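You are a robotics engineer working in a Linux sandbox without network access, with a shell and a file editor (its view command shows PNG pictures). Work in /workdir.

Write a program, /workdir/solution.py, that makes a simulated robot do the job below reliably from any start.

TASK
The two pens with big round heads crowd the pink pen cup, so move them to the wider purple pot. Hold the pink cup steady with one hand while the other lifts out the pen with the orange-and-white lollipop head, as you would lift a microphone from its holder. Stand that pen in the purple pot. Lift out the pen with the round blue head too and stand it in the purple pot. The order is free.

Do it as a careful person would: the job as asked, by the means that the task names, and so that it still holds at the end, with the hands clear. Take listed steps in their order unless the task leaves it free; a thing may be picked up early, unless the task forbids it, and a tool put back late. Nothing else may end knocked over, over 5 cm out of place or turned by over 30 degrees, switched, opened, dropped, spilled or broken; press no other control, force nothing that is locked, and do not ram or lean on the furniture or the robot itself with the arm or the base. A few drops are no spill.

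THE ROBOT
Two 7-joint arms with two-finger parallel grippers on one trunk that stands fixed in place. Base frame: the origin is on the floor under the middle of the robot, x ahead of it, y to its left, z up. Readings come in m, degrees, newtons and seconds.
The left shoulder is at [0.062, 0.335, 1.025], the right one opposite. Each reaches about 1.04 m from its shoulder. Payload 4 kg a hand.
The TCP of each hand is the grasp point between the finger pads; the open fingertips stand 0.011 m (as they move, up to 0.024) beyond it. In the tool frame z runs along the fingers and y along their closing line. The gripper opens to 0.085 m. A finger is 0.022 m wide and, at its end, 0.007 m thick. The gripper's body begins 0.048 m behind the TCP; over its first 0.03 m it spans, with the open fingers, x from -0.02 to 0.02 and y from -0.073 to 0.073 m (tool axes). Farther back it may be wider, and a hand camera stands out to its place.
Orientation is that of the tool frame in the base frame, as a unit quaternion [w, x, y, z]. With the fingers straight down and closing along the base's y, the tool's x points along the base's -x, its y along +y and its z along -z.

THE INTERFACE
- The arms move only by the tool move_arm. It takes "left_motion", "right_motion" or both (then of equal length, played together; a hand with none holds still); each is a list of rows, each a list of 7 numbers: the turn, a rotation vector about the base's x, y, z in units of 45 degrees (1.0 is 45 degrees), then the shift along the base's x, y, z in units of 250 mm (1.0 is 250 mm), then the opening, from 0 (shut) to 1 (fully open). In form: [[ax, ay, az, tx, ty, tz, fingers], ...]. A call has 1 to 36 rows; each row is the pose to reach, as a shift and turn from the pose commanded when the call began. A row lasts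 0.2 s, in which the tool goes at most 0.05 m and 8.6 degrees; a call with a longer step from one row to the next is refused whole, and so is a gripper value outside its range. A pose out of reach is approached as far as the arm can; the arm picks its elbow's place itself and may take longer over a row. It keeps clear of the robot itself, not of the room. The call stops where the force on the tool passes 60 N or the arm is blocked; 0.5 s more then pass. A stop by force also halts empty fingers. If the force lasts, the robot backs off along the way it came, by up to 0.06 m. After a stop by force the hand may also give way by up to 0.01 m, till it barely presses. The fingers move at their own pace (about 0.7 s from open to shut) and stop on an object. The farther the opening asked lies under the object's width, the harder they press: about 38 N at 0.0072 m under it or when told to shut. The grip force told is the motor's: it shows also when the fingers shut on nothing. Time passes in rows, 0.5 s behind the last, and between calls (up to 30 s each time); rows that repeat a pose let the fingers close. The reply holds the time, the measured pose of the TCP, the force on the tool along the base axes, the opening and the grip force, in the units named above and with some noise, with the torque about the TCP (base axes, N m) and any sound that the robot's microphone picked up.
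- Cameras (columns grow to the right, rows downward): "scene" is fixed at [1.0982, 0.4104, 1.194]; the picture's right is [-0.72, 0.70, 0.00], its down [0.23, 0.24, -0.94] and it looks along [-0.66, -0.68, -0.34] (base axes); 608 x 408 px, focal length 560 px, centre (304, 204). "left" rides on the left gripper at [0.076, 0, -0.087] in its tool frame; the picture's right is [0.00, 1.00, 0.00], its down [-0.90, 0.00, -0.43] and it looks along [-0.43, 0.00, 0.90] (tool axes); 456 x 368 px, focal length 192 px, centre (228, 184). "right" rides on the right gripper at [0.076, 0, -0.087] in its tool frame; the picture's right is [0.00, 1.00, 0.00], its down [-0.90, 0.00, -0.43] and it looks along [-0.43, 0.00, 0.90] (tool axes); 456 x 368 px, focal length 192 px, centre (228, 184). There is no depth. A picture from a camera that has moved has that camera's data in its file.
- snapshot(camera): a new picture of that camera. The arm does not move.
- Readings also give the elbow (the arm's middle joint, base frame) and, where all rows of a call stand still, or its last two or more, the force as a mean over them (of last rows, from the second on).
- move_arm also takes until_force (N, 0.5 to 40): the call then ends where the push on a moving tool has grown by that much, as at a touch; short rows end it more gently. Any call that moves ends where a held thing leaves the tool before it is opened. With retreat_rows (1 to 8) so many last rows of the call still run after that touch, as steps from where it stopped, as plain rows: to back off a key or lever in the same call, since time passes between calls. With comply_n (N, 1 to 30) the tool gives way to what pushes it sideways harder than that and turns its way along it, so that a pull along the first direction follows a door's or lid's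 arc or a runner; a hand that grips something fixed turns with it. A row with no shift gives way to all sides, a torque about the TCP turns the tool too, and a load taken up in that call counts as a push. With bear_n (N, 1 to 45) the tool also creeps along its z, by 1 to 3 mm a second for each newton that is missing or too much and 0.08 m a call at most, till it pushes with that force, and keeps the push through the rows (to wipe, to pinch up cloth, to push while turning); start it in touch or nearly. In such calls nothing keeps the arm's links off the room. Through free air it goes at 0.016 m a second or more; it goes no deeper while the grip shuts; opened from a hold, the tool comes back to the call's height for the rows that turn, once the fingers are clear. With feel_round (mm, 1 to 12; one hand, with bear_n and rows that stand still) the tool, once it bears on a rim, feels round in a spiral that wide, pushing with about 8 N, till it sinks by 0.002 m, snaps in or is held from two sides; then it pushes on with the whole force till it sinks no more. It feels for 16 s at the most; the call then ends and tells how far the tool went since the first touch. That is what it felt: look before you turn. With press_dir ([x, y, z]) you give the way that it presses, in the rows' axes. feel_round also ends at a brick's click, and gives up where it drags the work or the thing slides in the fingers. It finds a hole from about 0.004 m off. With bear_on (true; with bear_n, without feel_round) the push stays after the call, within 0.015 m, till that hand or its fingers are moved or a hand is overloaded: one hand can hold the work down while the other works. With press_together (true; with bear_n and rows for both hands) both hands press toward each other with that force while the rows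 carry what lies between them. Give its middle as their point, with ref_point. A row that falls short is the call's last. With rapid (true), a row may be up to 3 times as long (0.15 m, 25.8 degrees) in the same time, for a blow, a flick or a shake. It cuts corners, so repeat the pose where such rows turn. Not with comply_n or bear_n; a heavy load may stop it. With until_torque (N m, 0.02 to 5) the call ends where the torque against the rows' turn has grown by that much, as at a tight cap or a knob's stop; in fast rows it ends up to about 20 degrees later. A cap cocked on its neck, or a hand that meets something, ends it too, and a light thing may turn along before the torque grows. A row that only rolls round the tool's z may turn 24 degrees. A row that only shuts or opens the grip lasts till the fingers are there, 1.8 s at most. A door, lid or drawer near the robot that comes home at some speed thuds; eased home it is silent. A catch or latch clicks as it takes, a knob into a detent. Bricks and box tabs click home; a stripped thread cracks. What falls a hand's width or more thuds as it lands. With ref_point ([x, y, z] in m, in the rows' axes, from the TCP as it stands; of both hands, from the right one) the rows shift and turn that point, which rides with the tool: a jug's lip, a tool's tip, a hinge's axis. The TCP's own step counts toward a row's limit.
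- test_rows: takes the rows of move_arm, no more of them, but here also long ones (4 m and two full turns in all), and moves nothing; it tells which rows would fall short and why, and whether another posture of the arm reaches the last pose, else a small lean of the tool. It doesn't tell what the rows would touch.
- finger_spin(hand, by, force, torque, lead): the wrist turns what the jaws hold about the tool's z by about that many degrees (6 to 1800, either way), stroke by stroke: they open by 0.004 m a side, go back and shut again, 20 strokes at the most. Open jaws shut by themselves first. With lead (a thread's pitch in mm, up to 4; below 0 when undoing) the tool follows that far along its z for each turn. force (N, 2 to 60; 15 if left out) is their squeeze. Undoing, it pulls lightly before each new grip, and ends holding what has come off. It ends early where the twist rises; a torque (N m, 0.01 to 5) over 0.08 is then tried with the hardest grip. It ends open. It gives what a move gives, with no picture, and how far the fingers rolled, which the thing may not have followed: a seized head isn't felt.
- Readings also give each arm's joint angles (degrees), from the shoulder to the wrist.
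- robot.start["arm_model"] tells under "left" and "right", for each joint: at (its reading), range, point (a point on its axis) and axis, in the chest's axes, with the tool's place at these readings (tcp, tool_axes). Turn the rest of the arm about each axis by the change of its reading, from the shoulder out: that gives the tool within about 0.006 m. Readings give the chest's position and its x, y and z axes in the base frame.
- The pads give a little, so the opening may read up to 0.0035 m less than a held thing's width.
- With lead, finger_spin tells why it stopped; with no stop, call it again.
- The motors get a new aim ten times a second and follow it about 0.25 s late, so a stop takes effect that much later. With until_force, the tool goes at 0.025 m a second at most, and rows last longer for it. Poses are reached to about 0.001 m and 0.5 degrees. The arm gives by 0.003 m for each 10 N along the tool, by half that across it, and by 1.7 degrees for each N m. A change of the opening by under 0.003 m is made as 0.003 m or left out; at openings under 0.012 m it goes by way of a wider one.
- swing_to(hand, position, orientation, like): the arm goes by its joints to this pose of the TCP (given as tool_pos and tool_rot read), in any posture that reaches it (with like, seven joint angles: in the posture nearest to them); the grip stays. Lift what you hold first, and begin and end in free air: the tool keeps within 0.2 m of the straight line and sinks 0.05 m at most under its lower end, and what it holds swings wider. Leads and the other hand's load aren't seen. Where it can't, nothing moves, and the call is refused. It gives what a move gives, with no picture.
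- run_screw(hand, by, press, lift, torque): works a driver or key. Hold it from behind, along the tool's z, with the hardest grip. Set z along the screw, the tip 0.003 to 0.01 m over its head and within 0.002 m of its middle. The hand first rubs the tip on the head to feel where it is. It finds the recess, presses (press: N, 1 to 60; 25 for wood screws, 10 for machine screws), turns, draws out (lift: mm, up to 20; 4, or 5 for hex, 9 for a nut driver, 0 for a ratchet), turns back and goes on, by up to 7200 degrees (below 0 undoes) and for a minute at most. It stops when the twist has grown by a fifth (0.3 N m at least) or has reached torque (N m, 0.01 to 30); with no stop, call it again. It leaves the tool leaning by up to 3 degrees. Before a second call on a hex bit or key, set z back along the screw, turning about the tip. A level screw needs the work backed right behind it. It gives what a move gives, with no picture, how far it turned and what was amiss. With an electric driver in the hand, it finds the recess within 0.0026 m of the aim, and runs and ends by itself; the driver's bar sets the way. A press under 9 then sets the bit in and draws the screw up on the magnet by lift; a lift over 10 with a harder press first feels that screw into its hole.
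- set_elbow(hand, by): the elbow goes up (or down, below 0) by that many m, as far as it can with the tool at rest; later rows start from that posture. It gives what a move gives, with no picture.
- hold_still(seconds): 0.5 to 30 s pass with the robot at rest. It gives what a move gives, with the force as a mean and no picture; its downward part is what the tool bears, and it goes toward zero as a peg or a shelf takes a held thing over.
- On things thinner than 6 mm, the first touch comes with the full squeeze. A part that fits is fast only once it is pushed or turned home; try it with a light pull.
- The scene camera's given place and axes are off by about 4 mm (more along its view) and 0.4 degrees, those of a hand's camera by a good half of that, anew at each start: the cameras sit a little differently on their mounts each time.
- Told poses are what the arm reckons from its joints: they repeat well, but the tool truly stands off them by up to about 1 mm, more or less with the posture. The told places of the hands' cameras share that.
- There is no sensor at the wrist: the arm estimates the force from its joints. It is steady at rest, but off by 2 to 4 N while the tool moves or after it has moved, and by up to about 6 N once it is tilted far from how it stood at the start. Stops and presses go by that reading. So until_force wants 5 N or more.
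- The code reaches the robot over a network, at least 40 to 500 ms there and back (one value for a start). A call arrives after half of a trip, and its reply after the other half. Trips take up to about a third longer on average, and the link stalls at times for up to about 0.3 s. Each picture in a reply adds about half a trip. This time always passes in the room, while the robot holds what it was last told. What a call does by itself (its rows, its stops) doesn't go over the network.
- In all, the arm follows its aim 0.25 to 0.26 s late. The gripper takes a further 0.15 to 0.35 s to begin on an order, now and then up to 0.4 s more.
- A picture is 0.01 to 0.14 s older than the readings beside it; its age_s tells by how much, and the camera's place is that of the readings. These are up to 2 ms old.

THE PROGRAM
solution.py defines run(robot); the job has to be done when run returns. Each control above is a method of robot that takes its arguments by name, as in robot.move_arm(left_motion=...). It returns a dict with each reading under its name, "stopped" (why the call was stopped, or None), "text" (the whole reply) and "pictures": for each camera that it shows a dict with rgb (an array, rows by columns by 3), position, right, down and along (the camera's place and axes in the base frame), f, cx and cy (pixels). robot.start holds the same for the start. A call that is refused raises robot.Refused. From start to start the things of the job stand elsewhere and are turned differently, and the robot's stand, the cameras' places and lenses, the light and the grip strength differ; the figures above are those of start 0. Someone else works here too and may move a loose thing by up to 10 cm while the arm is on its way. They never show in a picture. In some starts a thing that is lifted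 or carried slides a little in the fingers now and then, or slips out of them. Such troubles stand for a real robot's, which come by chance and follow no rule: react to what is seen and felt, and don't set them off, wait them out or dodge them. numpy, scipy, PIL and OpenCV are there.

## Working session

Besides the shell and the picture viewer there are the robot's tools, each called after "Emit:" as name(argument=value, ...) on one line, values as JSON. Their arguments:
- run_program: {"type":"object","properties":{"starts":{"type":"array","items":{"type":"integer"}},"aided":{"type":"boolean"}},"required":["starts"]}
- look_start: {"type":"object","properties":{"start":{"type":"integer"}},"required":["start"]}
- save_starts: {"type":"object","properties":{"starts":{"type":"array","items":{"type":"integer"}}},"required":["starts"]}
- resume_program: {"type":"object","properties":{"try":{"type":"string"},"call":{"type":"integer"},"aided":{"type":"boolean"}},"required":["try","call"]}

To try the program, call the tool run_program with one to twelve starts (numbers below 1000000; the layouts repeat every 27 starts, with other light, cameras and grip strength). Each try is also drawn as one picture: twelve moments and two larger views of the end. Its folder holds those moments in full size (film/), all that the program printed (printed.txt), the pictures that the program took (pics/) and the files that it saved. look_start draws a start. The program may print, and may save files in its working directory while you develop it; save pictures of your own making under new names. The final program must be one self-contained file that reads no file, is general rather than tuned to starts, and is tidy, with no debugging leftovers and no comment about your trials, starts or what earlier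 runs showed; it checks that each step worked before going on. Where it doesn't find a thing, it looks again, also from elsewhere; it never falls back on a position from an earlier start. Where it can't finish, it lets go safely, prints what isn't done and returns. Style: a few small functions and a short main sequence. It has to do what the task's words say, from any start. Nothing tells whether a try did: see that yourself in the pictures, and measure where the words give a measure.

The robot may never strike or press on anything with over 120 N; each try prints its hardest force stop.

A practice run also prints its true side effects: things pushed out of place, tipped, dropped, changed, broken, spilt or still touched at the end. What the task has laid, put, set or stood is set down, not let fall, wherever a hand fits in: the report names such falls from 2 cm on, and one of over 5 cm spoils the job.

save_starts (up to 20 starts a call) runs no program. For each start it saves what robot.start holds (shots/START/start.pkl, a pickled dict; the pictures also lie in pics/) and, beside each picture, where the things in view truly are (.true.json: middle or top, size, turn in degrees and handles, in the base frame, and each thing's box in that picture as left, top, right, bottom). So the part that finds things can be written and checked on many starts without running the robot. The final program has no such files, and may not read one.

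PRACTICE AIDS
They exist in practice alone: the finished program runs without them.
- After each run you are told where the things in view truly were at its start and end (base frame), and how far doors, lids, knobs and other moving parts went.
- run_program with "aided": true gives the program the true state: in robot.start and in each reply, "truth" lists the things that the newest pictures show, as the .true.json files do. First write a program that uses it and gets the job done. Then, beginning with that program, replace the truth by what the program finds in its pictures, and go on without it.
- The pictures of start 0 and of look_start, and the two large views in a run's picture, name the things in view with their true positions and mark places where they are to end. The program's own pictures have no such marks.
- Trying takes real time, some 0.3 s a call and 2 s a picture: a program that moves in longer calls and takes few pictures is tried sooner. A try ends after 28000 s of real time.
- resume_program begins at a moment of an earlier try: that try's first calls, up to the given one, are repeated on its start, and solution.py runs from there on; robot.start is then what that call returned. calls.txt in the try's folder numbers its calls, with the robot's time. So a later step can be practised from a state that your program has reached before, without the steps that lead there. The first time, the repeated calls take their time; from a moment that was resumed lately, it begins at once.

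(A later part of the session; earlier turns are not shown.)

Emit:
run_program(starts=[70013,70014,70015,70016,70017,70018,70019,70020,70021,70022,70023,70024])

```text
start 70013: the program ran to its end; ended at 237 s after 136 calls; force stops 0; side effects: none; picture: runs/028_start70013/film.png
truly, at the start (base frame, m): pink pen cup middle [0.8, -0.03, 0.784], turned -90.0 degrees; lollipop pen middle [0.79, -0.043, 0.817], turned -93.0 degrees; pen pot middle [0.762, 0.065, 0.779], turned 96.0 degrees; blue topper pen middle [0.815, -0.041, 0.818], turned -91.0 degrees; bookmark ribbon middle [0.643, -0.363, 0.716]; lilac pen middle [0.784, -0.022, 0.813], turned -90.0 degrees; white pen middle [0.797, -0.013, 0.807], turned -90.0 degrees; notebook cover middle [0.833, -0.302, 0.748], turned to -0.0 degrees (shut 0.0, open 182.0)
truly, at the end (base frame, m): pink pen cup middle [0.804, -0.03, 0.784], turned -92.0 degrees; lollipop pen middle [0.75, 0.071, 0.804], turned -27.0 degrees; pen pot middle [0.762, 0.065, 0.779], turned 96.0 degrees; blue topper pen middle [0.768, 0.051, 0.804], turned -130.0 degrees; lilac pen middle [0.788, -0.021, 0.813], turned -95.0 degrees; white pen middle [0.8, -0.012, 0.807], turned -91.0 degrees; bookmark ribbon middle [0.643, -0.363, 0.716]; notebook cover middle [0.833, -0.302, 0.748], turned to -0.0 degrees (shut 0.0, open 182.0); black notebook middle [0.833, -0.302, 0.738], turned -103.0 degrees; wooden hanger middle [0.773, 0.421, 0.736], turned 158.0 degrees
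truly, parts that move: notebook cover turns from 0 (shut) to 182 (open) degrees: -0 at the start, -0 to -0 on the way, -0 at the end; monitor power button slides from 0 (shut) to 2 (open) mm: -0 at the start, -0 to -0 on the way, -0 at the end; top pink drawer slides from 0 (shut) to 360 (open) mm: 0 at the start, 0 to 0 on the way, 0 at the end
Trouble: the blue pen has moved

start 70014: the program ran to its end; ended at 200 s after 108 calls; force stops 0; side effects: none; picture: runs/028_start70014/film.png
truly, at the start (base frame, m): pink pen cup middle [0.8, -0.08, 0.784], turned -90.0 degrees; lollipop pen middle [0.79, -0.093, 0.817], turned -93.0 degrees; pen pot middle [0.808, 0.031, 0.779], turned 56.0 degrees; blue topper pen middle [0.815, -0.091, 0.818], turned -91.0 degrees; bookmark ribbon middle [0.643, -0.413, 0.716]
truly, at the end (base frame, m): pink pen cup middle [0.798, -0.079, 0.784], turned -90.0 degrees; lollipop pen middle [0.803, 0.044, 0.804], turned -151.0 degrees; pen pot middle [0.808, 0.031, 0.779], turned 56.0 degrees; blue topper pen middle [0.811, 0.015, 0.804], turned -89.0 degrees; lilac pen middle [0.782, -0.071, 0.813], turned -90.0 degrees; white pen middle [0.797, -0.061, 0.807], turned -87.0 degrees; notebook cover middle [0.833, -0.352, 0.748], turned to -0.0 degrees (shut 0.0, open 182.0); black notebook middle [0.833, -0.352, 0.738], turned -103.0 degrees; bookmark ribbon middle [0.643, -0.413, 0.716]; wooden hanger middle [0.773, 0.371, 0.736], turned 158.0 degrees
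truly, parts that move: notebook cover turns from 0 (shut) to 182 (open) degrees: -0 at the start, -0 to -0 on the way, -0 at the end; lamp shade turns from 0 (shut) to -33 (open) degrees: -0 at the start, -0 to -0 on the way, -0 at the end; shoe box lid turns from 0 (shut) to 100 (open) degrees: 31.4 at the start, 31.4 to 31.4 on the way, 31.4 at the end; top pink drawer slides from 0 (shut) to 360 (open) mm: 0 at the start, 0 to 0 on the way, 0 at the end; monitor power button slides from 0 (shut) to 2 (open) mm: -0 at the start, -0 to -0 on the way, -0 at the end

start 70015: the program ran to its end; ended at 200 s after 112 calls; force stops 0; side effects: none; picture: runs/028_start70015/film.png
truly, at the start (base frame, m): pink pen cup middle [0.75, 0.02, 0.784], turned -90.0 degrees; lollipop pen middle [0.74, 0.007, 0.817], turned -93.0 degrees; pen pot middle [0.921, 0.043, 0.779], turned -104.0 degrees; blue topper pen middle [0.765, 0.009, 0.818], turned -91.0 degrees; bookmark ribbon middle [0.593, -0.313, 0.716]
truly, at the end (base frame, m): pink pen cup middle [0.75, 0.021, 0.784], turned -91.0 degrees; lollipop pen middle [0.93, 0.055, 0.804], turned -50.0 degrees; pen pot middle [0.921, 0.043, 0.779], turned -104.0 degrees; blue topper pen middle [0.907, 0.038, 0.804], turned 148.0 degrees; white pen middle [0.747, 0.038, 0.807], turned -91.0 degrees; lilac pen middle [0.734, 0.029, 0.813], turned -91.0 degrees; notebook cover middle [0.783, -0.252, 0.748], turned to -0.0 degrees (shut 0.0, open 182.0); black notebook middle [0.783, -0.252, 0.738], turned -103.0 degrees; bookmark ribbon middle [0.593, -0.313, 0.716]; lamp shade middle [1.066, -0.426, 1.137], turned to -0.0 degrees (shut 0.0, open -33.0); monitor power button middle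 [1.142, -0.127, 0.745], slid to -0.0 (shut 0.0, open 0.002); monitor middle [1.176, 0.084, 0.886], turned -89.0 degrees
truly, parts that move: notebook cover turns from 0 (shut) to 182 (open) degrees: -0 at the start, -0 to -0 on the way, -0 at the end; lamp shade turns from 0 (shut) to -33 (open) degrees: -0 at the start, -0 to -0 on the way, -0 at the end; top pink drawer slides from 0 (shut) to 360 (open) mm: 0 at the start, 0 to 0 on the way, 0 at the end; monitor power button slides from 0 (shut) to 2 (open) mm: -0 at the start, -0 to -0 on the way, -0 at the end

start 70016: the program ran to its end; ended at 209 s after 113 calls; force stops 0; side effects: none; picture: runs/028_start70016/film.png
truly, at the start (base frame, m): pink pen cup middle [0.75, -0.03, 0.784], turned -90.0 degrees; lollipop pen middle [0.74, -0.043, 0.817], turned -93.0 degrees; pen pot middle [0.694, 0.096, 0.779], turned 155.0 degrees; blue topper pen middle [0.765, -0.041, 0.818], turned -91.0 degrees; lilac pen middle [0.734, -0.022, 0.813], turned -90.0 degrees; white pen middle [0.747, -0.013, 0.807], turned -90.0 degrees
truly, at the end (base frame, m): pink pen cup middle [0.75, -0.029, 0.784], turned -90.0 degrees; lollipop pen middle [0.708, 0.098, 0.804], turned -73.0 degrees; pen pot middle [0.694, 0.096, 0.779], turned 155.0 degrees; blue topper pen middle [0.679, 0.091, 0.804], turned -8.0 degrees; lilac pen middle [0.734, -0.021, 0.813], turned -91.0 degrees; white pen middle [0.747, -0.012, 0.807], turned -88.0 degrees; bookmark ribbon middle [0.593, -0.363, 0.716]; notebook cover middle [0.783, -0.302, 0.748], turned to -0.0 degrees (shut 0.0, open 182.0); black notebook middle [0.783, -0.302, 0.738], turned -103.0 degrees
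truly, parts that move: notebook cover turns from 0 (shut) to 182 (open) degrees: -0 at the start, -0 to -0 on the way, -0 at the end; monitor power button slides from 0 (shut) to 2 (open) mm: -0 at the start, -0 to -0 on the way, -0 at the end; top pink drawer slides from 0 (shut) to 360 (open) mm: 0 at the start, 0 to 0 on the way, 0 at the end

start 70017: the program ran to its end; ended at 193 s after 107 calls; force stops 0; side effects: none; picture: runs/028_start70017/film.png
truly, at the start (base frame, m): pink pen cup middle [0.8, -0.13, 0.784], turned -90.0 degrees; lollipop pen middle [0.79, -0.143, 0.817], turned -93.0 degrees; pen pot middle [0.738, -0.021, 0.779], turned 67.0 degrees; blue topper pen middle [0.815, -0.141, 0.818], turned -91.0 degrees; bookmark ribbon middle [0.643, -0.463, 0.716]; lilac pen middle [0.784, -0.122, 0.813], turned -90.0 degrees
truly, at the end (base frame, m): pink pen cup middle [0.798, -0.129, 0.784], turned -89.0 degrees; lollipop pen middle [0.74, -0.007, 0.804], turned -52.0 degrees; pen pot middle [0.738, -0.021, 0.779], turned 67.0 degrees; blue topper pen middle [0.737, -0.036, 0.804], turned -123.0 degrees; lilac pen middle [0.782, -0.121, 0.813], turned -91.0 degrees; white pen middle [0.796, -0.111, 0.807], turned -86.0 degrees; notebook cover middle [0.833, -0.402, 0.748], turned to -0.0 degrees (shut 0.0, open 182.0); bookmark ribbon middle [0.643, -0.463, 0.716]; black notebook middle [0.833, -0.403, 0.738], turned -103.0 degrees
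truly, parts that move: notebook cover turns from 0 (shut) to 182 (open) degrees: -0 at the start, -0 to -0 on the way, -0 at the end; shoe box lid turns from 0 (shut) to 100 (open) degrees: 31.4 at the start, 31.4 to 31.4 on the way, 31.4 at the end; top pink drawer slides from 0 (shut) to 360 (open) mm: 0 at the start, 0 to 0 on the way, 0 at the end; monitor power button slides from 0 (shut) to 2 (open) mm: -0 at the start, -0 to -0 on the way, -0 at the end

start 70018: the program ran to its end; ended at 212 s after 120 calls; force stops 0; side effects: none; picture: runs/028_start70018/film.png
truly, at the start (base frame, m): pink pen cup middle [0.75, -0.08, 0.784], turned -90.0 degrees; lollipop pen middle [0.74, -0.093, 0.817], turned -93.0 degrees; pen pot middle [0.953, 0.061, 0.779], turned -178.0 degrees; blue topper pen middle [0.765, -0.091, 0.818], turned -91.0 degrees; lilac pen middle [0.734, -0.072, 0.813], turned -90.0 degrees; white pen middle [0.747, -0.063, 0.807], turned -90.0 degrees; bookmark ribbon middle [0.593, -0.413, 0.716]; notebook cover middle [0.783, -0.352, 0.748], turned to -0.0 degrees (shut 0.0, open 182.0); black notebook middle [0.783, -0.353, 0.738], turned -103.0 degrees
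truly, at the end (base frame, m): pink pen cup middle [0.748, -0.08, 0.784], turned -90.0 degrees; lollipop pen middle [0.942, 0.071, 0.805], turned -134.0 degrees; pen pot middle [0.953, 0.061, 0.779], turned -178.0 degrees; blue topper pen middle [0.961, 0.076, 0.805], turned -112.0 degrees; white pen middle [0.747, -0.062, 0.807], turned -87.0 degrees; lilac pen middle [0.732, -0.071, 0.813], turned -91.0 degrees; notebook cover middle [0.783, -0.352, 0.748], turned to -0.0 degrees (shut 0.0, open 182.0); black notebook middle [0.783, -0.353, 0.738], turned -103.0 degrees; wooden hanger middle [0.723, 0.371, 0.736], turned 157.0 degrees; monitor middle [1.176, -0.017, 0.886], turned -89.0 degrees; monitor cord middle [1.132, -0.165, 0.655]
truly, parts that move: notebook cover turns from 0 (shut) to 182 (open) degrees: -0 at the start, -0 to -0 on the way, -0 at the end; monitor power button slides from 0 (shut) to 2 (open) mm: -0 at the start, -0 to -0 on the way, -0 at the end; top pink drawer slides from 0 (shut) to 360 (open) mm: 0 at the start, 0 to 0 on the way, 0 at the end

start 70019: the program ran to its end; ended at 197 s after 111 calls; force stops 0; side effects: none; picture: runs/028_start70019/film.png
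truly, at the start (base frame, m): pink pen cup middle [0.75, -0.08, 0.784], turned -90.0 degrees; lollipop pen middle [0.74, -0.093, 0.817], turned -93.0 degrees; pen pot middle [0.746, 0.089, 0.779], turned 98.0 degrees; blue topper pen middle [0.765, -0.091, 0.818], turned -91.0 degrees; lilac pen middle [0.734, -0.072, 0.813], turned -90.0 degrees; bookmark ribbon middle [0.593, -0.413, 0.716]; white pen middle [0.747, -0.063, 0.807], turned -90.0 degrees; notebook cover middle [0.783, -0.352, 0.748], turned to -0.0 degrees (shut 0.0, open 182.0)
truly, at the end (base frame, m): pink pen cup middle [0.75, -0.08, 0.784], turned -90.0 degrees; lollipop pen middle [0.759, 0.094, 0.804], turned -51.0 degrees; pen pot middle [0.746, 0.089, 0.779], turned 98.0 degrees; blue topper pen middle [0.747, 0.11, 0.806], turned -27.0 degrees; lilac pen middle [0.734, -0.071, 0.813], turned -90.0 degrees; white pen middle [0.747, -0.062, 0.807], turned -86.0 degrees; notebook cover middle [0.783, -0.352, 0.748], turned to -0.0 degrees (shut 0.0, open 182.0); black notebook middle [0.783, -0.353, 0.738], turned -103.0 degrees; bookmark ribbon middle [0.593, -0.413, 0.716]; wooden hanger middle [0.723, 0.371, 0.736], turned 157.0 degrees
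truly, parts that move: notebook cover turns from 0 (shut) to 182 (open) degrees: -0 at the start, -0 to -0 on the way, -0 at the end; lamp shade turns from 0 (shut) to -33 (open) degrees: -0 at the start, -0 to -0 on the way, -0 at the end; top pink drawer slides from 0 (shut) to 360 (open) mm: 0 at the start, 0 to 0 on the way, 0 at the end; shoe box lid turns from 0 (shut) to 100 (open) degrees: 31.4 at the start, 31.4 to 31.4 on the way, 31.4 at the end

start 70020: the program ran to its end; ended at 239 s after 123 calls; force stops 0; side effects: none; picture: runs/028_start70020/film.png
truly, at the start (base frame, m): pink pen cup middle [0.7, -0.13, 0.784], turned -90.0 degrees; lollipop pen middle [0.69, -0.143, 0.817], turned -93.0 degrees; pen pot middle [0.616, 0.064, 0.779], turned -154.0 degrees; blue topper pen middle [0.715, -0.141, 0.818], turned -91.0 degrees; white pen middle [0.697, -0.113, 0.807], turned -90.0 degrees; lilac pen middle [0.684, -0.122, 0.813], turned -90.0 degrees; bookmark ribbon middle [0.543, -0.463, 0.716]; wooden hanger middle [0.673, 0.321, 0.736], turned 157.0 degrees; notebook cover middle [0.733, -0.402, 0.748], turned to -0.0 degrees (shut 0.0, open 182.0); black notebook middle [0.733, -0.403, 0.738], turned -103.0 degrees
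truly, at the end (base frame, m): pink pen cup middle [0.699, -0.13, 0.784], turned -90.0 degrees; lollipop pen middle [0.629, 0.069, 0.804], turned 17.0 degrees; pen pot middle [0.616, 0.064, 0.779], turned -154.0 degrees; blue topper pen middle [0.623, 0.084, 0.809], turned 23.0 degrees; lilac pen middle [0.683, -0.121, 0.813], turned -92.0 degrees; white pen middle [0.697, -0.112, 0.807], turned -88.0 degrees; notebook cover middle [0.733, -0.402, 0.748], turned to -0.0 degrees (shut 0.0, open 182.0); bookmark ribbon middle [0.543, -0.463, 0.716]; black notebook middle [0.733, -0.403, 0.738], turned -103.0 degrees; wooden hanger middle [0.673, 0.321, 0.736], turned 157.0 degrees
truly, parts that move: notebook cover turns from 0 (shut) to 182 (open) degrees: -0 at the start, -0 to -0 on the way, -0 at the end; lamp shade turns from 0 (shut) to -33 (open) degrees: -0 at the start, -0 to -0 on the way, -0 at the end; top pink drawer slides from 0 (shut) to 360 (open) mm: 0 at the start, 0 to 0 on the way, 0 at the end; monitor power button slides from 0 (shut) to 2 (open) mm: -0 at the start, -0 to -0 on the way, -0 at the end

start 70021: the program ran to its end; ended at 200 s after 114 calls; force stops 0; side effects: none; picture: runs/028_start70021/film.png
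truly, at the start (base frame, m): pink pen cup middle [0.7, -0.13, 0.784], turned -90.0 degrees; lollipop pen middle [0.69, -0.143, 0.817], turned -93.0 degrees; pen pot middle [0.593, 0.044, 0.779], turned 135.0 degrees; blue topper pen middle [0.715, -0.141, 0.818], turned -91.0 degrees; bookmark ribbon middle [0.543, -0.463, 0.716]; lilac pen middle [0.684, -0.122, 0.813], turned -90.0 degrees; white pen middle [0.697, -0.113, 0.807], turned -90.0 degrees; wooden hanger middle [0.673, 0.321, 0.736], turned 157.0 degrees
truly, at the end (base frame, m): pink pen cup middle [0.697, -0.128, 0.784], turned -89.0 degrees; lollipop pen middle [0.589, 0.057, 0.804], turned -135.0 degrees; pen pot middle [0.593, 0.044, 0.779], turned 135.0 degrees; blue topper pen middle [0.602, 0.032, 0.804], turned -62.0 degrees; lilac pen middle [0.681, -0.12, 0.813], turned -89.0 degrees; white pen middle [0.696, -0.11, 0.807], turned -88.0 degrees; notebook cover middle [0.733, -0.402, 0.748], turned to -0.0 degrees (shut 0.0, open 182.0); black notebook middle [0.733, -0.403, 0.738], turned -103.0 degrees
truly, parts that move: notebook cover turns from 0 (shut) to 182 (open) degrees: -0 at the start, -0 to -0 on the way, -0 at the end; monitor power button slides from 0 (shut) to 2 (open) mm: -0 at the start, -0 to -0 on the way, -0 at the end; top pink drawer slides from 0 (shut) to 360 (open) mm: 0 at the start, 0 to 0 on the way, 0 at the end

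start 70022: the program ran to its end; ended at 211 s after 114 calls; force stops 0; side effects: none; picture: runs/028_start70022/film.png
truly, at the start (base frame, m): pink pen cup middle [0.8, -0.08, 0.784], turned -90.0 degrees; lollipop pen middle [0.79, -0.093, 0.817], turned -93.0 degrees; pen pot middle [0.878, 0.108, 0.779], turned -27.0 degrees; blue topper pen middle [0.815, -0.091, 0.818], turned -91.0 degrees; bookmark ribbon middle [0.643, -0.413, 0.716]; lilac pen middle [0.784, -0.072, 0.813], turned -90.0 degrees; white pen middle [0.797, -0.063, 0.807], turned -90.0 degrees
truly, at the end (base frame, m): pink pen cup middle [0.799, -0.08, 0.784], turned -90.0 degrees; lollipop pen middle [0.877, 0.122, 0.804], turned -121.0 degrees; pen pot middle [0.878, 0.108, 0.779], turned -27.0 degrees; blue topper pen middle [0.877, 0.093, 0.804], turned -106.0 degrees; lilac pen middle [0.783, -0.071, 0.813], turned -90.0 degrees; white pen middle [0.797, -0.062, 0.807], turned -88.0 degrees; wooden hanger middle [0.773, 0.371, 0.736], turned 157.0 degrees; notebook cover middle [0.833, -0.352, 0.748], turned to -0.0 degrees (shut 0.0, open 182.0); black notebook middle [0.833, -0.353, 0.738], turned -103.0 degrees; bookmark ribbon middle [0.643, -0.413, 0.716]
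truly, parts that move: notebook cover turns from 0 (shut) to 182 (open) degrees: -0 at the start, -0 to -0 on the way, -0 at the end; shoe box lid turns from 0 (shut) to 100 (open) degrees: 31.4 at the start, 31.4 to 31.4 on the way, 31.4 at the end; top pink drawer slides from 0 (shut) to 360 (open) mm: 0 at the start, 0 to 0 on the way, 0 at the end; monitor power button slides from 0 (shut) to 2 (open) mm: -0 at the start, -0 to -0 on the way, -0 at the end

start 70023: the program ran to its end; ended at 258 s after 129 calls; force stops 0; side effects: none; picture: runs/028_start70023/film.png
truly, at the start (base frame, m): pink pen cup middle [0.75, -0.08, 0.784], turned -90.0 degrees; lollipop pen middle [0.74, -0.093, 0.817], turned -93.0 degrees; pen pot middle [0.975, 0.091, 0.779], turned -130.0 degrees; blue topper pen middle [0.765, -0.091, 0.818], turned -91.0 degrees
truly, at the end (base frame, m): pink pen cup middle [0.749, -0.08, 0.784], turned -90.0 degrees; lollipop pen middle [0.965, 0.102, 0.804], turned -130.0 degrees; pen pot middle [0.975, 0.092, 0.779], turned -128.0 degrees; blue topper pen middle [0.984, 0.111, 0.806], turned -21.0 degrees; white pen middle [0.747, -0.062, 0.807], turned -88.0 degrees; lilac pen middle [0.733, -0.072, 0.813], turned -90.0 degrees; notebook cover middle [0.783, -0.352, 0.748], turned to -0.0 degrees (shut 0.0, open 182.0); black notebook middle [0.783, -0.353, 0.738], turned -103.0 degrees; wooden hanger middle [0.723, 0.371, 0.736], turned 157.0 degrees; monitor middle [1.176, -0.017, 0.886], turned -89.0 degrees
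truly, parts that move: notebook cover turns from 0 (shut) to 182 (open) degrees: -0 at the start, -0 to -0 on the way, -0 at the end; monitor power button slides from 0 (shut) to 2 (open) mm: -0 at the start, -0 to -0 on the way, -0 at the end; top pink drawer slides from 0 (shut) to 360 (open) mm: 0 at the start, 0 to 0 on the way, 0 at the end

start 70024: the program ran to its end; ended at 305 s after 137 calls; force stops 0; side effects: none; picture: runs/028_start70024/film.png
truly, at the start (base frame, m): pink pen cup middle [0.8, -0.03, 0.784], turned -90.0 degrees; lollipop pen middle [0.79, -0.043, 0.817], turned -93.0 degrees; pen pot middle [0.691, 0.029, 0.779], turned 116.0 degrees; blue topper pen middle [0.815, -0.041, 0.818], turned -91.0 degrees; bookmark ribbon middle [0.643, -0.363, 0.716]; white pen middle [0.797, -0.013, 0.807], turned -90.0 degrees; lilac pen middle [0.784, -0.022, 0.813], turned -90.0 degrees; wooden hanger middle [0.773, 0.421, 0.736], turned 157.0 degrees
truly, at the end (base frame, m): pink pen cup middle [0.802, -0.03, 0.784], turned -91.0 degrees; lollipop pen middle [0.68, 0.039, 0.804], turned -25.0 degrees; pen pot middle [0.691, 0.029, 0.779], turned 116.0 degrees; blue topper pen middle [0.704, 0.023, 0.804], turned -94.0 degrees; bookmark ribbon middle [0.643, -0.363, 0.716]; lilac pen middle [0.785, -0.024, 0.812], turned -91.0 degrees; white pen middle [0.793, -0.015, 0.807], turned -89.0 degrees; notebook cover middle [0.833, -0.302, 0.748], turned to -0.0 degrees (shut 0.0, open 182.0); black notebook middle [0.833, -0.303, 0.738], turned -103.0 degrees
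truly, parts that move: notebook cover turns from 0 (shut) to 182 (open) degrees: -0 at the start, -0 to -0 on the way, -0 at the end; shoe box lid turns from 0 (shut) to 100 (open) degrees: 31.4 at the start, 31.4 to 31.4 on the way, 31.4 at the end; monitor power button slides from 0 (shut) to 2 (open) mm: -0 at the start, -0 to -0 on the way, -0 at the end; top pink drawer slides from 0 (shut) to 360 (open) mm: 0 at the start, 0 to 0 on the way, 0 at the end; lamp shade turns from 0 (shut) to -33 (open) degrees: -0 at the start, -0 to -0 on the way, -0 at the end
Trouble: the blue pen has moved
```

Emit:
run_program(starts=[70025,70026,70027,70028,70029,70030,70031,70032,70033,70034,70035,70036])

```text
start 70025: the program ran to its end; ended at 210 s after 113 calls; force stops 0; side effects: none; picture: runs/029_start70025/film.png
truly, at the start (base frame, m): pink pen cup middle [0.7, -0.13, 0.784], turned -90.0 degrees; lollipop pen middle [0.69, -0.143, 0.817], turned -93.0 degrees; pen pot middle [0.588, -0.117, 0.779], turned 76.0 degrees; blue topper pen middle [0.715, -0.141, 0.818], turned -91.0 degrees; lilac pen middle [0.684, -0.122, 0.813], turned -90.0 degrees; white pen middle [0.697, -0.113, 0.807], turned -90.0 degrees; bookmark ribbon middle [0.543, -0.463, 0.716]; notebook cover middle [0.733, -0.402, 0.748], turned to -0.0 degrees (shut 0.0, open 182.0); black notebook middle [0.733, -0.403, 0.738], turned -103.0 degrees
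truly, at the end (base frame, m): pink pen cup middle [0.699, -0.13, 0.784], turned -89.0 degrees; lollipop pen middle [0.604, -0.117, 0.805], turned -15.0 degrees; pen pot middle [0.588, -0.117, 0.779], turned 76.0 degrees; blue topper pen middle [0.591, -0.1, 0.805], turned -6.0 degrees; bookmark ribbon middle [0.543, -0.463, 0.716]; lilac pen middle [0.683, -0.122, 0.813], turned -91.0 degrees; white pen middle [0.697, -0.112, 0.807], turned -85.0 degrees; notebook cover middle [0.733, -0.402, 0.748], turned to -0.0 degrees (shut 0.0, open 182.0); black notebook middle [0.733, -0.403, 0.738], turned -103.0 degrees
truly, parts that move: notebook cover turns from 0 (shut) to 182 (open) degrees: -0 at the start, -0 to -0 on the way, -0 at the end; shoe box lid turns from 0 (shut) to 100 (open) degrees: 31.4 at the start, 31.4 to 31.4 on the way, 31.4 at the end; top pink drawer slides from 0 (shut) to 360 (open) mm: 0 at the start, 0 to 0 on the way, 0 at the end; monitor power button slides from 0 (shut) to 2 (open) mm: -0 at the start, -0 to -0 on the way, -0 at the end

start 70026: the program ran to its end; ended at 235 s after 112 calls; force stops 0; side effects: none; picture: runs/029_start70026/film.png
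truly, at the start (base frame, m): pink pen cup middle [0.75, -0.13, 0.784], turned -90.0 degrees; lollipop pen middle [0.74, -0.143, 0.817], turned -93.0 degrees; pen pot middle [0.688, 0.024, 0.779], turned 127.0 degrees; blue topper pen middle [0.765, -0.141, 0.818], turned -91.0 degrees; bookmark ribbon middle [0.593, -0.463, 0.716]; white pen middle [0.747, -0.113, 0.807], turned -90.0 degrees; lilac pen middle [0.734, -0.122, 0.813], turned -90.0 degrees
truly, at the end (base frame, m): pink pen cup middle [0.749, -0.13, 0.784], turned -90.0 degrees; lollipop pen middle [0.699, 0.033, 0.804], turned -24.0 degrees; pen pot middle [0.688, 0.024, 0.779], turned 127.0 degrees; blue topper pen middle [0.675, 0.017, 0.804], turned -59.0 degrees; lilac pen middle [0.733, -0.122, 0.813], turned -90.0 degrees; white pen middle [0.747, -0.112, 0.807], turned -86.0 degrees; notebook cover middle [0.783, -0.402, 0.748], turned to -0.0 degrees (shut 0.0, open 182.0); black notebook middle [0.783, -0.403, 0.738], turned -103.0 degrees; bookmark ribbon middle [0.593, -0.463, 0.716]; wooden hanger middle [0.723, 0.321, 0.736], turned 157.0 degrees
truly, parts that move: notebook cover turns from 0 (shut) to 182 (open) degrees: -0 at the start, -0 to -0 on the way, -0 at the end; monitor power button slides from 0 (shut) to 2 (open) mm: -0 at the start, -0 to -0 on the way, -0 at the end; top pink drawer slides from 0 (shut) to 360 (open) mm: 0 at the start, 0 to 0 on the way, 0 at the end

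start 70027: the program ran to its end; ended at 228 s after 111 calls; force stops 0; side effects: none; picture: runs/029_start70027/film.png
truly, at the start (base frame, m): pink pen cup middle [0.8, -0.08, 0.784], turned -90.0 degrees; lollipop pen middle [0.79, -0.093, 0.817], turned -93.0 degrees; pen pot middle [0.99, 0.035, 0.779], turned -139.0 degrees; blue topper pen middle [0.815, -0.091, 0.818], turned -91.0 degrees; bookmark ribbon middle [0.643, -0.413, 0.716]; lilac pen middle [0.784, -0.072, 0.813], turned -90.0 degrees; white pen middle [0.797, -0.063, 0.807], turned -90.0 degrees
truly, at the end (base frame, m): pink pen cup middle [0.8, -0.08, 0.784], turned -90.0 degrees; lollipop pen middle [0.989, 0.05, 0.804], turned -155.0 degrees; pen pot middle [0.99, 0.035, 0.779], turned -139.0 degrees; blue topper pen middle [0.976, 0.028, 0.804], turned -110.0 degrees; lilac pen middle [0.784, -0.072, 0.813], turned -90.0 degrees; white pen middle [0.798, -0.062, 0.807], turned -86.0 degrees; notebook cover middle [0.833, -0.352, 0.748], turned to -0.0 degrees (shut 0.0, open 182.0); black notebook middle [0.833, -0.352, 0.738], turned -103.0 degrees; wooden hanger middle [0.773, 0.371, 0.736], turned 158.0 degrees; monitor middle [1.226, -0.016, 0.886], turned -89.0 degrees
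truly, parts that move: notebook cover turns from 0 (shut) to 182 (open) degrees: -0 at the start, -0 to -0 on the way, -0 at the end; top pink drawer slides from 0 (shut) to 360 (open) mm: 0 at the start, 0 to 0 on the way, 0 at the end; monitor power button slides from 0 (shut) to 2 (open) mm: -0 at the start, -0 to -0 on the way, -0 at the end

start 70028: the program ran to its end; ended at 274 s after 137 calls; force stops 0; side effects: none; picture: runs/029_start70028/film.png
truly, at the start (base frame, m): pink pen cup middle [0.75, -0.08, 0.784], turned -90.0 degrees; lollipop pen middle [0.74, -0.093, 0.817], turned -93.0 degrees; pen pot middle [0.751, 0.023, 0.779], turned 110.0 degrees; blue topper pen middle [0.765, -0.091, 0.818], turned -91.0 degrees
truly, at the end (base frame, m): pink pen cup middle [0.751, -0.079, 0.784], turned -92.0 degrees; lollipop pen middle [0.737, 0.025, 0.804], turned -50.0 degrees; pen pot middle [0.751, 0.023, 0.779], turned 110.0 degrees; blue topper pen middle [0.765, 0.016, 0.804], turned 16.0 degrees; lilac pen middle [0.735, -0.071, 0.813], turned -92.0 degrees; white pen middle [0.747, -0.061, 0.807], turned -90.0 degrees; notebook cover middle [0.783, -0.352, 0.748], turned to -0.0 degrees (shut 0.0, open 182.0); black notebook middle [0.783, -0.352, 0.738], turned -103.0 degrees; bookmark ribbon middle [0.593, -0.413, 0.716]; wooden hanger middle [0.723, 0.371, 0.736], turned 158.0 degrees
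truly, parts that move: notebook cover turns from 0 (shut) to 182 (open) degrees: -0 at the start, -0 to -0 on the way, -0 at the end; monitor power button slides from 0 (shut) to 2 (open) mm: -0 at the start, -0 to -0 on the way, -0 at the end; top pink drawer slides from 0 (shut) to 360 (open) mm: 0 at the start, 0 to 0 on the way, 0 at the end
Trouble: the blue pen has moved

start 70029: the program ran to its end; ended at 222 s after 119 calls; force stops 0; side effects: none; picture: runs/029_start70029/film.png
truly, at the start (base frame, m): pink pen cup middle [0.8, -0.13, 0.784], turned -90.0 degrees; lollipop pen middle [0.79, -0.143, 0.817], turned -93.0 degrees; pen pot middle [0.852, 0.032, 0.779], turned 114.0 degrees; blue topper pen middle [0.815, -0.141, 0.818], turned -91.0 degrees; bookmark ribbon middle [0.643, -0.463, 0.716]; lilac pen middle [0.784, -0.122, 0.813], turned -90.0 degrees; white pen middle [0.797, -0.113, 0.807], turned -90.0 degrees
truly, at the end (base frame, m): pink pen cup middle [0.799, -0.13, 0.784], turned -90.0 degrees; lollipop pen middle [0.866, 0.03, 0.804], turned -41.0 degrees; pen pot middle [0.852, 0.032, 0.779], turned 114.0 degrees; blue topper pen middle [0.837, 0.037, 0.804], turned -49.0 degrees; lilac pen middle [0.783, -0.122, 0.813], turned -90.0 degrees; white pen middle [0.797, -0.112, 0.807], turned -87.0 degrees; notebook cover middle [0.833, -0.402, 0.748], turned to -0.0 degrees (shut 0.0, open 182.0); black notebook middle [0.833, -0.403, 0.738], turned -103.0 degrees; wooden hanger middle [0.773, 0.321, 0.736], turned 157.0 degrees
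truly, parts that move: notebook cover turns from 0 (shut) to 182 (open) degrees: -0 at the start, -0 to -0 on the way, -0 at the end; monitor power button slides from 0 (shut) to 2 (open) mm: -0 at the start, -0 to -0 on the way, -0 at the end; top pink drawer slides from 0 (shut) to 360 (open) mm: 0 at the start, 0 to 0 on the way, 0 at the end

start 70030: the program ran to its end; ended at 231 s after 123 calls; force stops 0; side effects: none; picture: runs/029_start70030/film.png
truly, at the start (base frame, m): pink pen cup middle [0.75, -0.08, 0.784], turned -90.0 degrees; lollipop pen middle [0.74, -0.093, 0.817], turned -93.0 degrees; pen pot middle [0.942, 0.133, 0.779], turned 88.0 degrees; blue topper pen middle [0.765, -0.091, 0.818], turned -91.0 degrees; white pen middle [0.747, -0.063, 0.807], turned -90.0 degrees; lilac pen middle [0.734, -0.072, 0.813], turned -90.0 degrees; wooden hanger middle [0.723, 0.371, 0.736], turned 158.0 degrees; bookmark ribbon middle [0.593, -0.413, 0.716]
truly, at the end (base frame, m): pink pen cup middle [0.749, -0.079, 0.784], turned -90.0 degrees; lollipop pen middle [0.954, 0.14, 0.804], turned 57.0 degrees; pen pot middle [0.942, 0.133, 0.779], turned 88.0 degrees; blue topper pen middle [0.933, 0.121, 0.804], turned 162.0 degrees; white pen middle [0.747, -0.062, 0.807], turned -88.0 degrees; lilac pen middle [0.733, -0.071, 0.813], turned -90.0 degrees; wooden hanger middle [0.723, 0.371, 0.736], turned 158.0 degrees; notebook cover middle [0.783, -0.352, 0.748], turned to -0.0 degrees (shut 0.0, open 182.0); black notebook middle [0.783, -0.352, 0.738], turned -103.0 degrees; monitor middle [1.176, -0.016, 0.886], turned -89.0 degrees
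truly, parts that move: notebook cover turns from 0 (shut) to 182 (open) degrees: -0 at the start, -0 to -0 on the way, -0 at the end; shoe box lid turns from 0 (shut) to 100 (open) degrees: 31.4 at the start, 31.4 to 31.4 on the way, 31.4 at the end; top pink drawer slides from 0 (shut) to 360 (open) mm: 0 at the start, 0 to 0 on the way, 0 at the end; monitor power button slides from 0 (shut) to 2 (open) mm: -0 at the start, -0 to -0 on the way, -0 at the end

start 70031: the program ran to its end; ended at 221 s after 120 calls; force stops 0; side effects: none; picture: runs/029_start70031/film.png
truly, at the start (base frame, m): pink pen cup middle [0.75, -0.08, 0.784], turned -90.0 degrees; lollipop pen middle [0.74, -0.093, 0.817], turned -93.0 degrees; pen pot middle [0.966, 0.037, 0.779], turned -13.0 degrees; blue topper pen middle [0.765, -0.091, 0.818], turned -91.0 degrees; bookmark ribbon middle [0.593, -0.413, 0.716]; lilac pen middle [0.734, -0.072, 0.813], turned -90.0 degrees; white pen middle [0.747, -0.063, 0.807], turned -90.0 degrees; notebook cover middle [0.783, -0.352, 0.748], turned to -0.0 degrees (shut 0.0, open 182.0); black notebook middle [0.783, -0.352, 0.738], turned -103.0 degrees
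truly, at the end (base frame, m): pink pen cup middle [0.748, -0.079, 0.784], turned -90.0 degrees; lollipop pen middle [0.958, 0.05, 0.804], turned -55.0 degrees; pen pot middle [0.967, 0.037, 0.779], turned -13.0 degrees; blue topper pen middle [0.978, 0.05, 0.805], turned -32.0 degrees; lilac pen middle [0.732, -0.071, 0.813], turned -91.0 degrees; white pen middle [0.748, -0.06, 0.807], turned -82.0 degrees; notebook cover middle [0.783, -0.352, 0.748], turned to -0.0 degrees (shut 0.0, open 182.0); black notebook middle [0.783, -0.352, 0.738], turned -103.0 degrees; bookmark ribbon middle [0.593, -0.413, 0.716]; wooden hanger middle [0.723, 0.371, 0.736], turned 158.0 degrees; monitor middle [1.176, -0.016, 0.886], turned -89.0 degrees; monitor power button middle [1.142, -0.227, 0.745], slid to -0.0 (shut 0.0, open 0.002)
truly, parts that move: notebook cover turns from 0 (shut) to 182 (open) degrees: -0 at the start, -0 to -0 on the way, -0 at the end; lamp shade turns from 0 (shut) to -33 (open) degrees: -0 at the start, -0 to -0 on the way, -0 at the end; shoe box lid turns from 0 (shut) to 100 (open) degrees: 31.4 at the start, 31.4 to 31.4 on the way, 31.4 at the end; monitor power button slides from 0 (shut) to 2 (open) mm: -0 at the start, -0 to -0 on the way, -0 at the end; top pink drawer slides from 0 (shut) to 360 (open) mm: 0 at the start, 0 to 0 on the way, 0 at the end

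start 70032: the program ran to its end; ended at 214 s after 116 calls; force stops 0; side effects: none; picture: runs/029_start70032/film.png
truly, at the start (base frame, m): pink pen cup middle [0.75, -0.08, 0.784], turned -90.0 degrees; lollipop pen middle [0.74, -0.093, 0.817], turned -93.0 degrees; pen pot middle [0.876, 0.071, 0.779], turned -122.0 degrees; blue topper pen middle [0.765, -0.091, 0.818], turned -91.0 degrees; bookmark ribbon middle [0.593, -0.413, 0.716]; lilac pen middle [0.734, -0.072, 0.813], turned -90.0 degrees; white pen middle [0.747, -0.063, 0.807], turned -90.0 degrees; notebook cover middle [0.783, -0.352, 0.748], turned to -0.0 degrees (shut 0.0, open 182.0); black notebook middle [0.783, -0.353, 0.738], turned -103.0 degrees
truly, at the end (base frame, m): pink pen cup middle [0.749, -0.078, 0.784], turned -90.0 degrees; lollipop pen middle [0.874, 0.084, 0.804], turned -109.0 degrees; pen pot middle [0.876, 0.071, 0.779], turned -122.0 degrees; blue topper pen middle [0.875, 0.057, 0.804], turned -109.0 degrees; lilac pen middle [0.733, -0.07, 0.813], turned -92.0 degrees; white pen middle [0.747, -0.061, 0.807], turned -86.0 degrees; notebook cover middle [0.783, -0.352, 0.748], turned to -0.0 degrees (shut 0.0, open 182.0); black notebook middle [0.783, -0.353, 0.738], turned -103.0 degrees; wooden hanger middle [0.723, 0.371, 0.736], turned 157.0 degrees
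truly, parts that move: notebook cover turns from 0 (shut) to 182 (open) degrees: -0 at the start, -0 to -0 on the way, -0 at the end; top pink drawer slides from 0 (shut) to 360 (open) mm: 0 at the start, 0 to 0 on the way, 0 at the end; monitor power button slides from 0 (shut) to 2 (open) mm: -0 at the start, -0 to -0 on the way, -0 at the end

start 70033: the program ran to its end; ended at 230 s after 127 calls; force stops 0; side effects: none; picture: runs/029_start70033/film.png
truly, at the start (base frame, m): pink pen cup middle [0.8, -0.13, 0.784], turned -90.0 degrees; lollipop pen middle [0.79, -0.143, 0.817], turned -93.0 degrees; pen pot middle [1.0, 0.079, 0.779], turned -98.0 degrees; blue topper pen middle [0.815, -0.141, 0.818], turned -91.0 degrees; bookmark ribbon middle [0.643, -0.463, 0.716]; lilac pen middle [0.784, -0.122, 0.813], turned -90.0 degrees; white pen middle [0.797, -0.113, 0.807], turned -90.0 degrees
truly, at the end (base frame, m): pink pen cup middle [0.8, -0.13, 0.784], turned -90.0 degrees; lollipop pen middle [0.992, 0.09, 0.804], turned -86.0 degrees; pen pot middle [1.0, 0.079, 0.779], turned -98.0 degrees; blue topper pen middle [1.011, 0.094, 0.806], turned -14.0 degrees; white pen middle [0.798, -0.113, 0.807], turned -87.0 degrees; lilac pen middle [0.784, -0.122, 0.813], turned -92.0 degrees; wooden hanger middle [0.773, 0.321, 0.736], turned 157.0 degrees; notebook cover middle [0.833, -0.402, 0.748], turned to -0.0 degrees (shut 0.0, open 182.0); black notebook middle [0.833, -0.403, 0.738], turned -103.0 degrees; monitor middle [1.226, -0.067, 0.886], turned -89.0 degrees
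truly, parts that move: notebook cover turns from 0 (shut) to 182 (open) degrees: -0 at the start, -0 to -0 on the way, -0 at the end; top pink drawer slides from 0 (shut) to 360 (open) mm: 0 at the start, 0 to 0 on the way, 0 at the end; monitor power button slides from 0 (shut) to 2 (open) mm: -0 at the start, -0 to -0 on the way, -0 at the end

start 70034: the program ran to its end; ended at 233 s after 140 calls; force stops 0; side effects: none; picture: runs/029_start70034/film.png
truly, at the start (base frame, m): pink pen cup middle [0.75, -0.08, 0.784], turned -90.0 degrees; lollipop pen middle [0.74, -0.093, 0.817], turned -93.0 degrees; pen pot middle [0.794, 0.118, 0.779], turned 64.0 degrees; blue topper pen middle [0.765, -0.091, 0.818], turned -91.0 degrees; lilac pen middle [0.734, -0.072, 0.813], turned -90.0 degrees; white pen middle [0.747, -0.063, 0.807], turned -90.0 degrees
truly, at the end (base frame, m): pink pen cup middle [0.75, -0.08, 0.784], turned -90.0 degrees; lollipop pen middle [0.802, 0.107, 0.804], turned -109.0 degrees; pen pot middle [0.794, 0.118, 0.779], turned 64.0 degrees; blue topper pen middle [0.778, 0.122, 0.805], turned -37.0 degrees; lilac pen middle [0.733, -0.071, 0.813], turned -93.0 degrees; white pen middle [0.747, -0.062, 0.807], turned -86.0 degrees; notebook cover middle [0.783, -0.352, 0.748], turned to -0.0 degrees (shut 0.0, open 182.0); black notebook middle [0.783, -0.352, 0.738], turned -103.0 degrees; wooden hanger middle [0.723, 0.371, 0.736], turned 158.0 degrees
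truly, parts that move: notebook cover turns from 0 (shut) to 182 (open) degrees: -0 at the start, -0 to -0 on the way, -0 at the end; monitor power button slides from 0 (shut) to 2 (open) mm: -0 at the start, -0 to -0 on the way, -0 at the end; top pink drawer slides from 0 (shut) to 360 (open) mm: 0 at the start, 0 to 0 on the way, 0 at the end
Trouble: the blue pen has moved

start 70035: the program ran to its end; ended at 194 s after 107 calls; force stops 0; side effects: none; picture: runs/029_start70035/film.png
truly, at the start (base frame, m): pink pen cup middle [0.75, -0.08, 0.784], turned -90.0 degrees; lollipop pen middle [0.74, -0.093, 0.817], turned -93.0 degrees; pen pot middle [0.818, 0.043, 0.779], turned -84.0 degrees; blue topper pen middle [0.765, -0.091, 0.818], turned -91.0 degrees; white pen middle [0.747, -0.063, 0.807], turned -90.0 degrees; lilac pen middle [0.734, -0.072, 0.813], turned -90.0 degrees
truly, at the end (base frame, m): pink pen cup middle [0.75, -0.08, 0.784], turned -90.0 degrees; lollipop pen middle [0.831, 0.05, 0.804], turned 85.0 degrees; pen pot middle [0.818, 0.043, 0.779], turned -84.0 degrees; blue topper pen middle [0.804, 0.038, 0.804], turned -57.0 degrees; lilac pen middle [0.734, -0.071, 0.813], turned -92.0 degrees; white pen middle [0.747, -0.062, 0.807], turned -87.0 degrees; notebook cover middle [0.783, -0.352, 0.748], turned to -0.0 degrees (shut 0.0, open 182.0); black notebook middle [0.783, -0.352, 0.738], turned -103.0 degrees; wooden hanger middle [0.723, 0.371, 0.736], turned 158.0 degrees
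truly, parts that move: notebook cover turns from 0 (shut) to 182 (open) degrees: -0 at the start, -0 to -0 on the way, -0 at the end; top pink drawer slides from 0 (shut) to 360 (open) mm: 0 at the start, 0 to 0 on the way, 0 at the end; monitor power button slides from 0 (shut) to 2 (open) mm: -0 at the start, -0 to -0 on the way, -0 at the end

start 70036: the program ran to its end; ended at 371 s after 215 calls; force stops 0; side effects: none; picture: runs/029_start70036/film.png
truly, at the start (base frame, m): pink pen cup middle [0.8, -0.03, 0.784], turned -90.0 degrees; lollipop pen middle [0.79, -0.043, 0.817], turned -93.0 degrees; pen pot middle [0.834, 0.132, 0.779], turned 3.0 degrees; blue topper pen middle [0.815, -0.041, 0.818], turned -91.0 degrees; bookmark ribbon middle [0.643, -0.363, 0.716]; lilac pen middle [0.784, -0.022, 0.813], turned -90.0 degrees; white pen middle [0.797, -0.013, 0.807], turned -90.0 degrees
truly, at the end (base frame, m): pink pen cup middle [0.799, -0.03, 0.784], turned -90.0 degrees; lollipop pen middle [0.846, 0.125, 0.804], turned -72.0 degrees; pen pot middle [0.834, 0.132, 0.779], turned 3.0 degrees; blue topper pen middle [0.822, 0.143, 0.804], turned 89.0 degrees; lilac pen middle [0.783, -0.022, 0.813], turned -90.0 degrees; white pen middle [0.797, -0.012, 0.807], turned -87.0 degrees; notebook cover middle [0.833, -0.302, 0.748], turned to -0.0 degrees (shut 0.0, open 182.0); black notebook middle [0.833, -0.302, 0.738], turned -103.0 degrees; bookmark ribbon middle [0.643, -0.363, 0.716]; wooden hanger middle [0.773, 0.421, 0.736], turned 158.0 degrees
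truly, parts that move: notebook cover turns from 0 (shut) to 182 (open) degrees: -0 at the start, -0 to -0 on the way, -0 at the end; shoe box lid turns from 0 (shut) to 100 (open) degrees: 31.4 at the start, 31.4 to 31.4 on the way, 31.4 at the end; top pink drawer slides from 0 (shut) to 360 (open) mm: 0 at the start, 0 to 0 on the way, 0 at the end; monitor power button slides from 0 (shut) to 2 (open) mm: -0 at the start, -0 to -0 on the way, -0 at the end
Trouble: the lollipop pen slipped out
Trouble: stopped in row 4 (left hand): the held thing left the tool; the commanded pose is now the measured one
```

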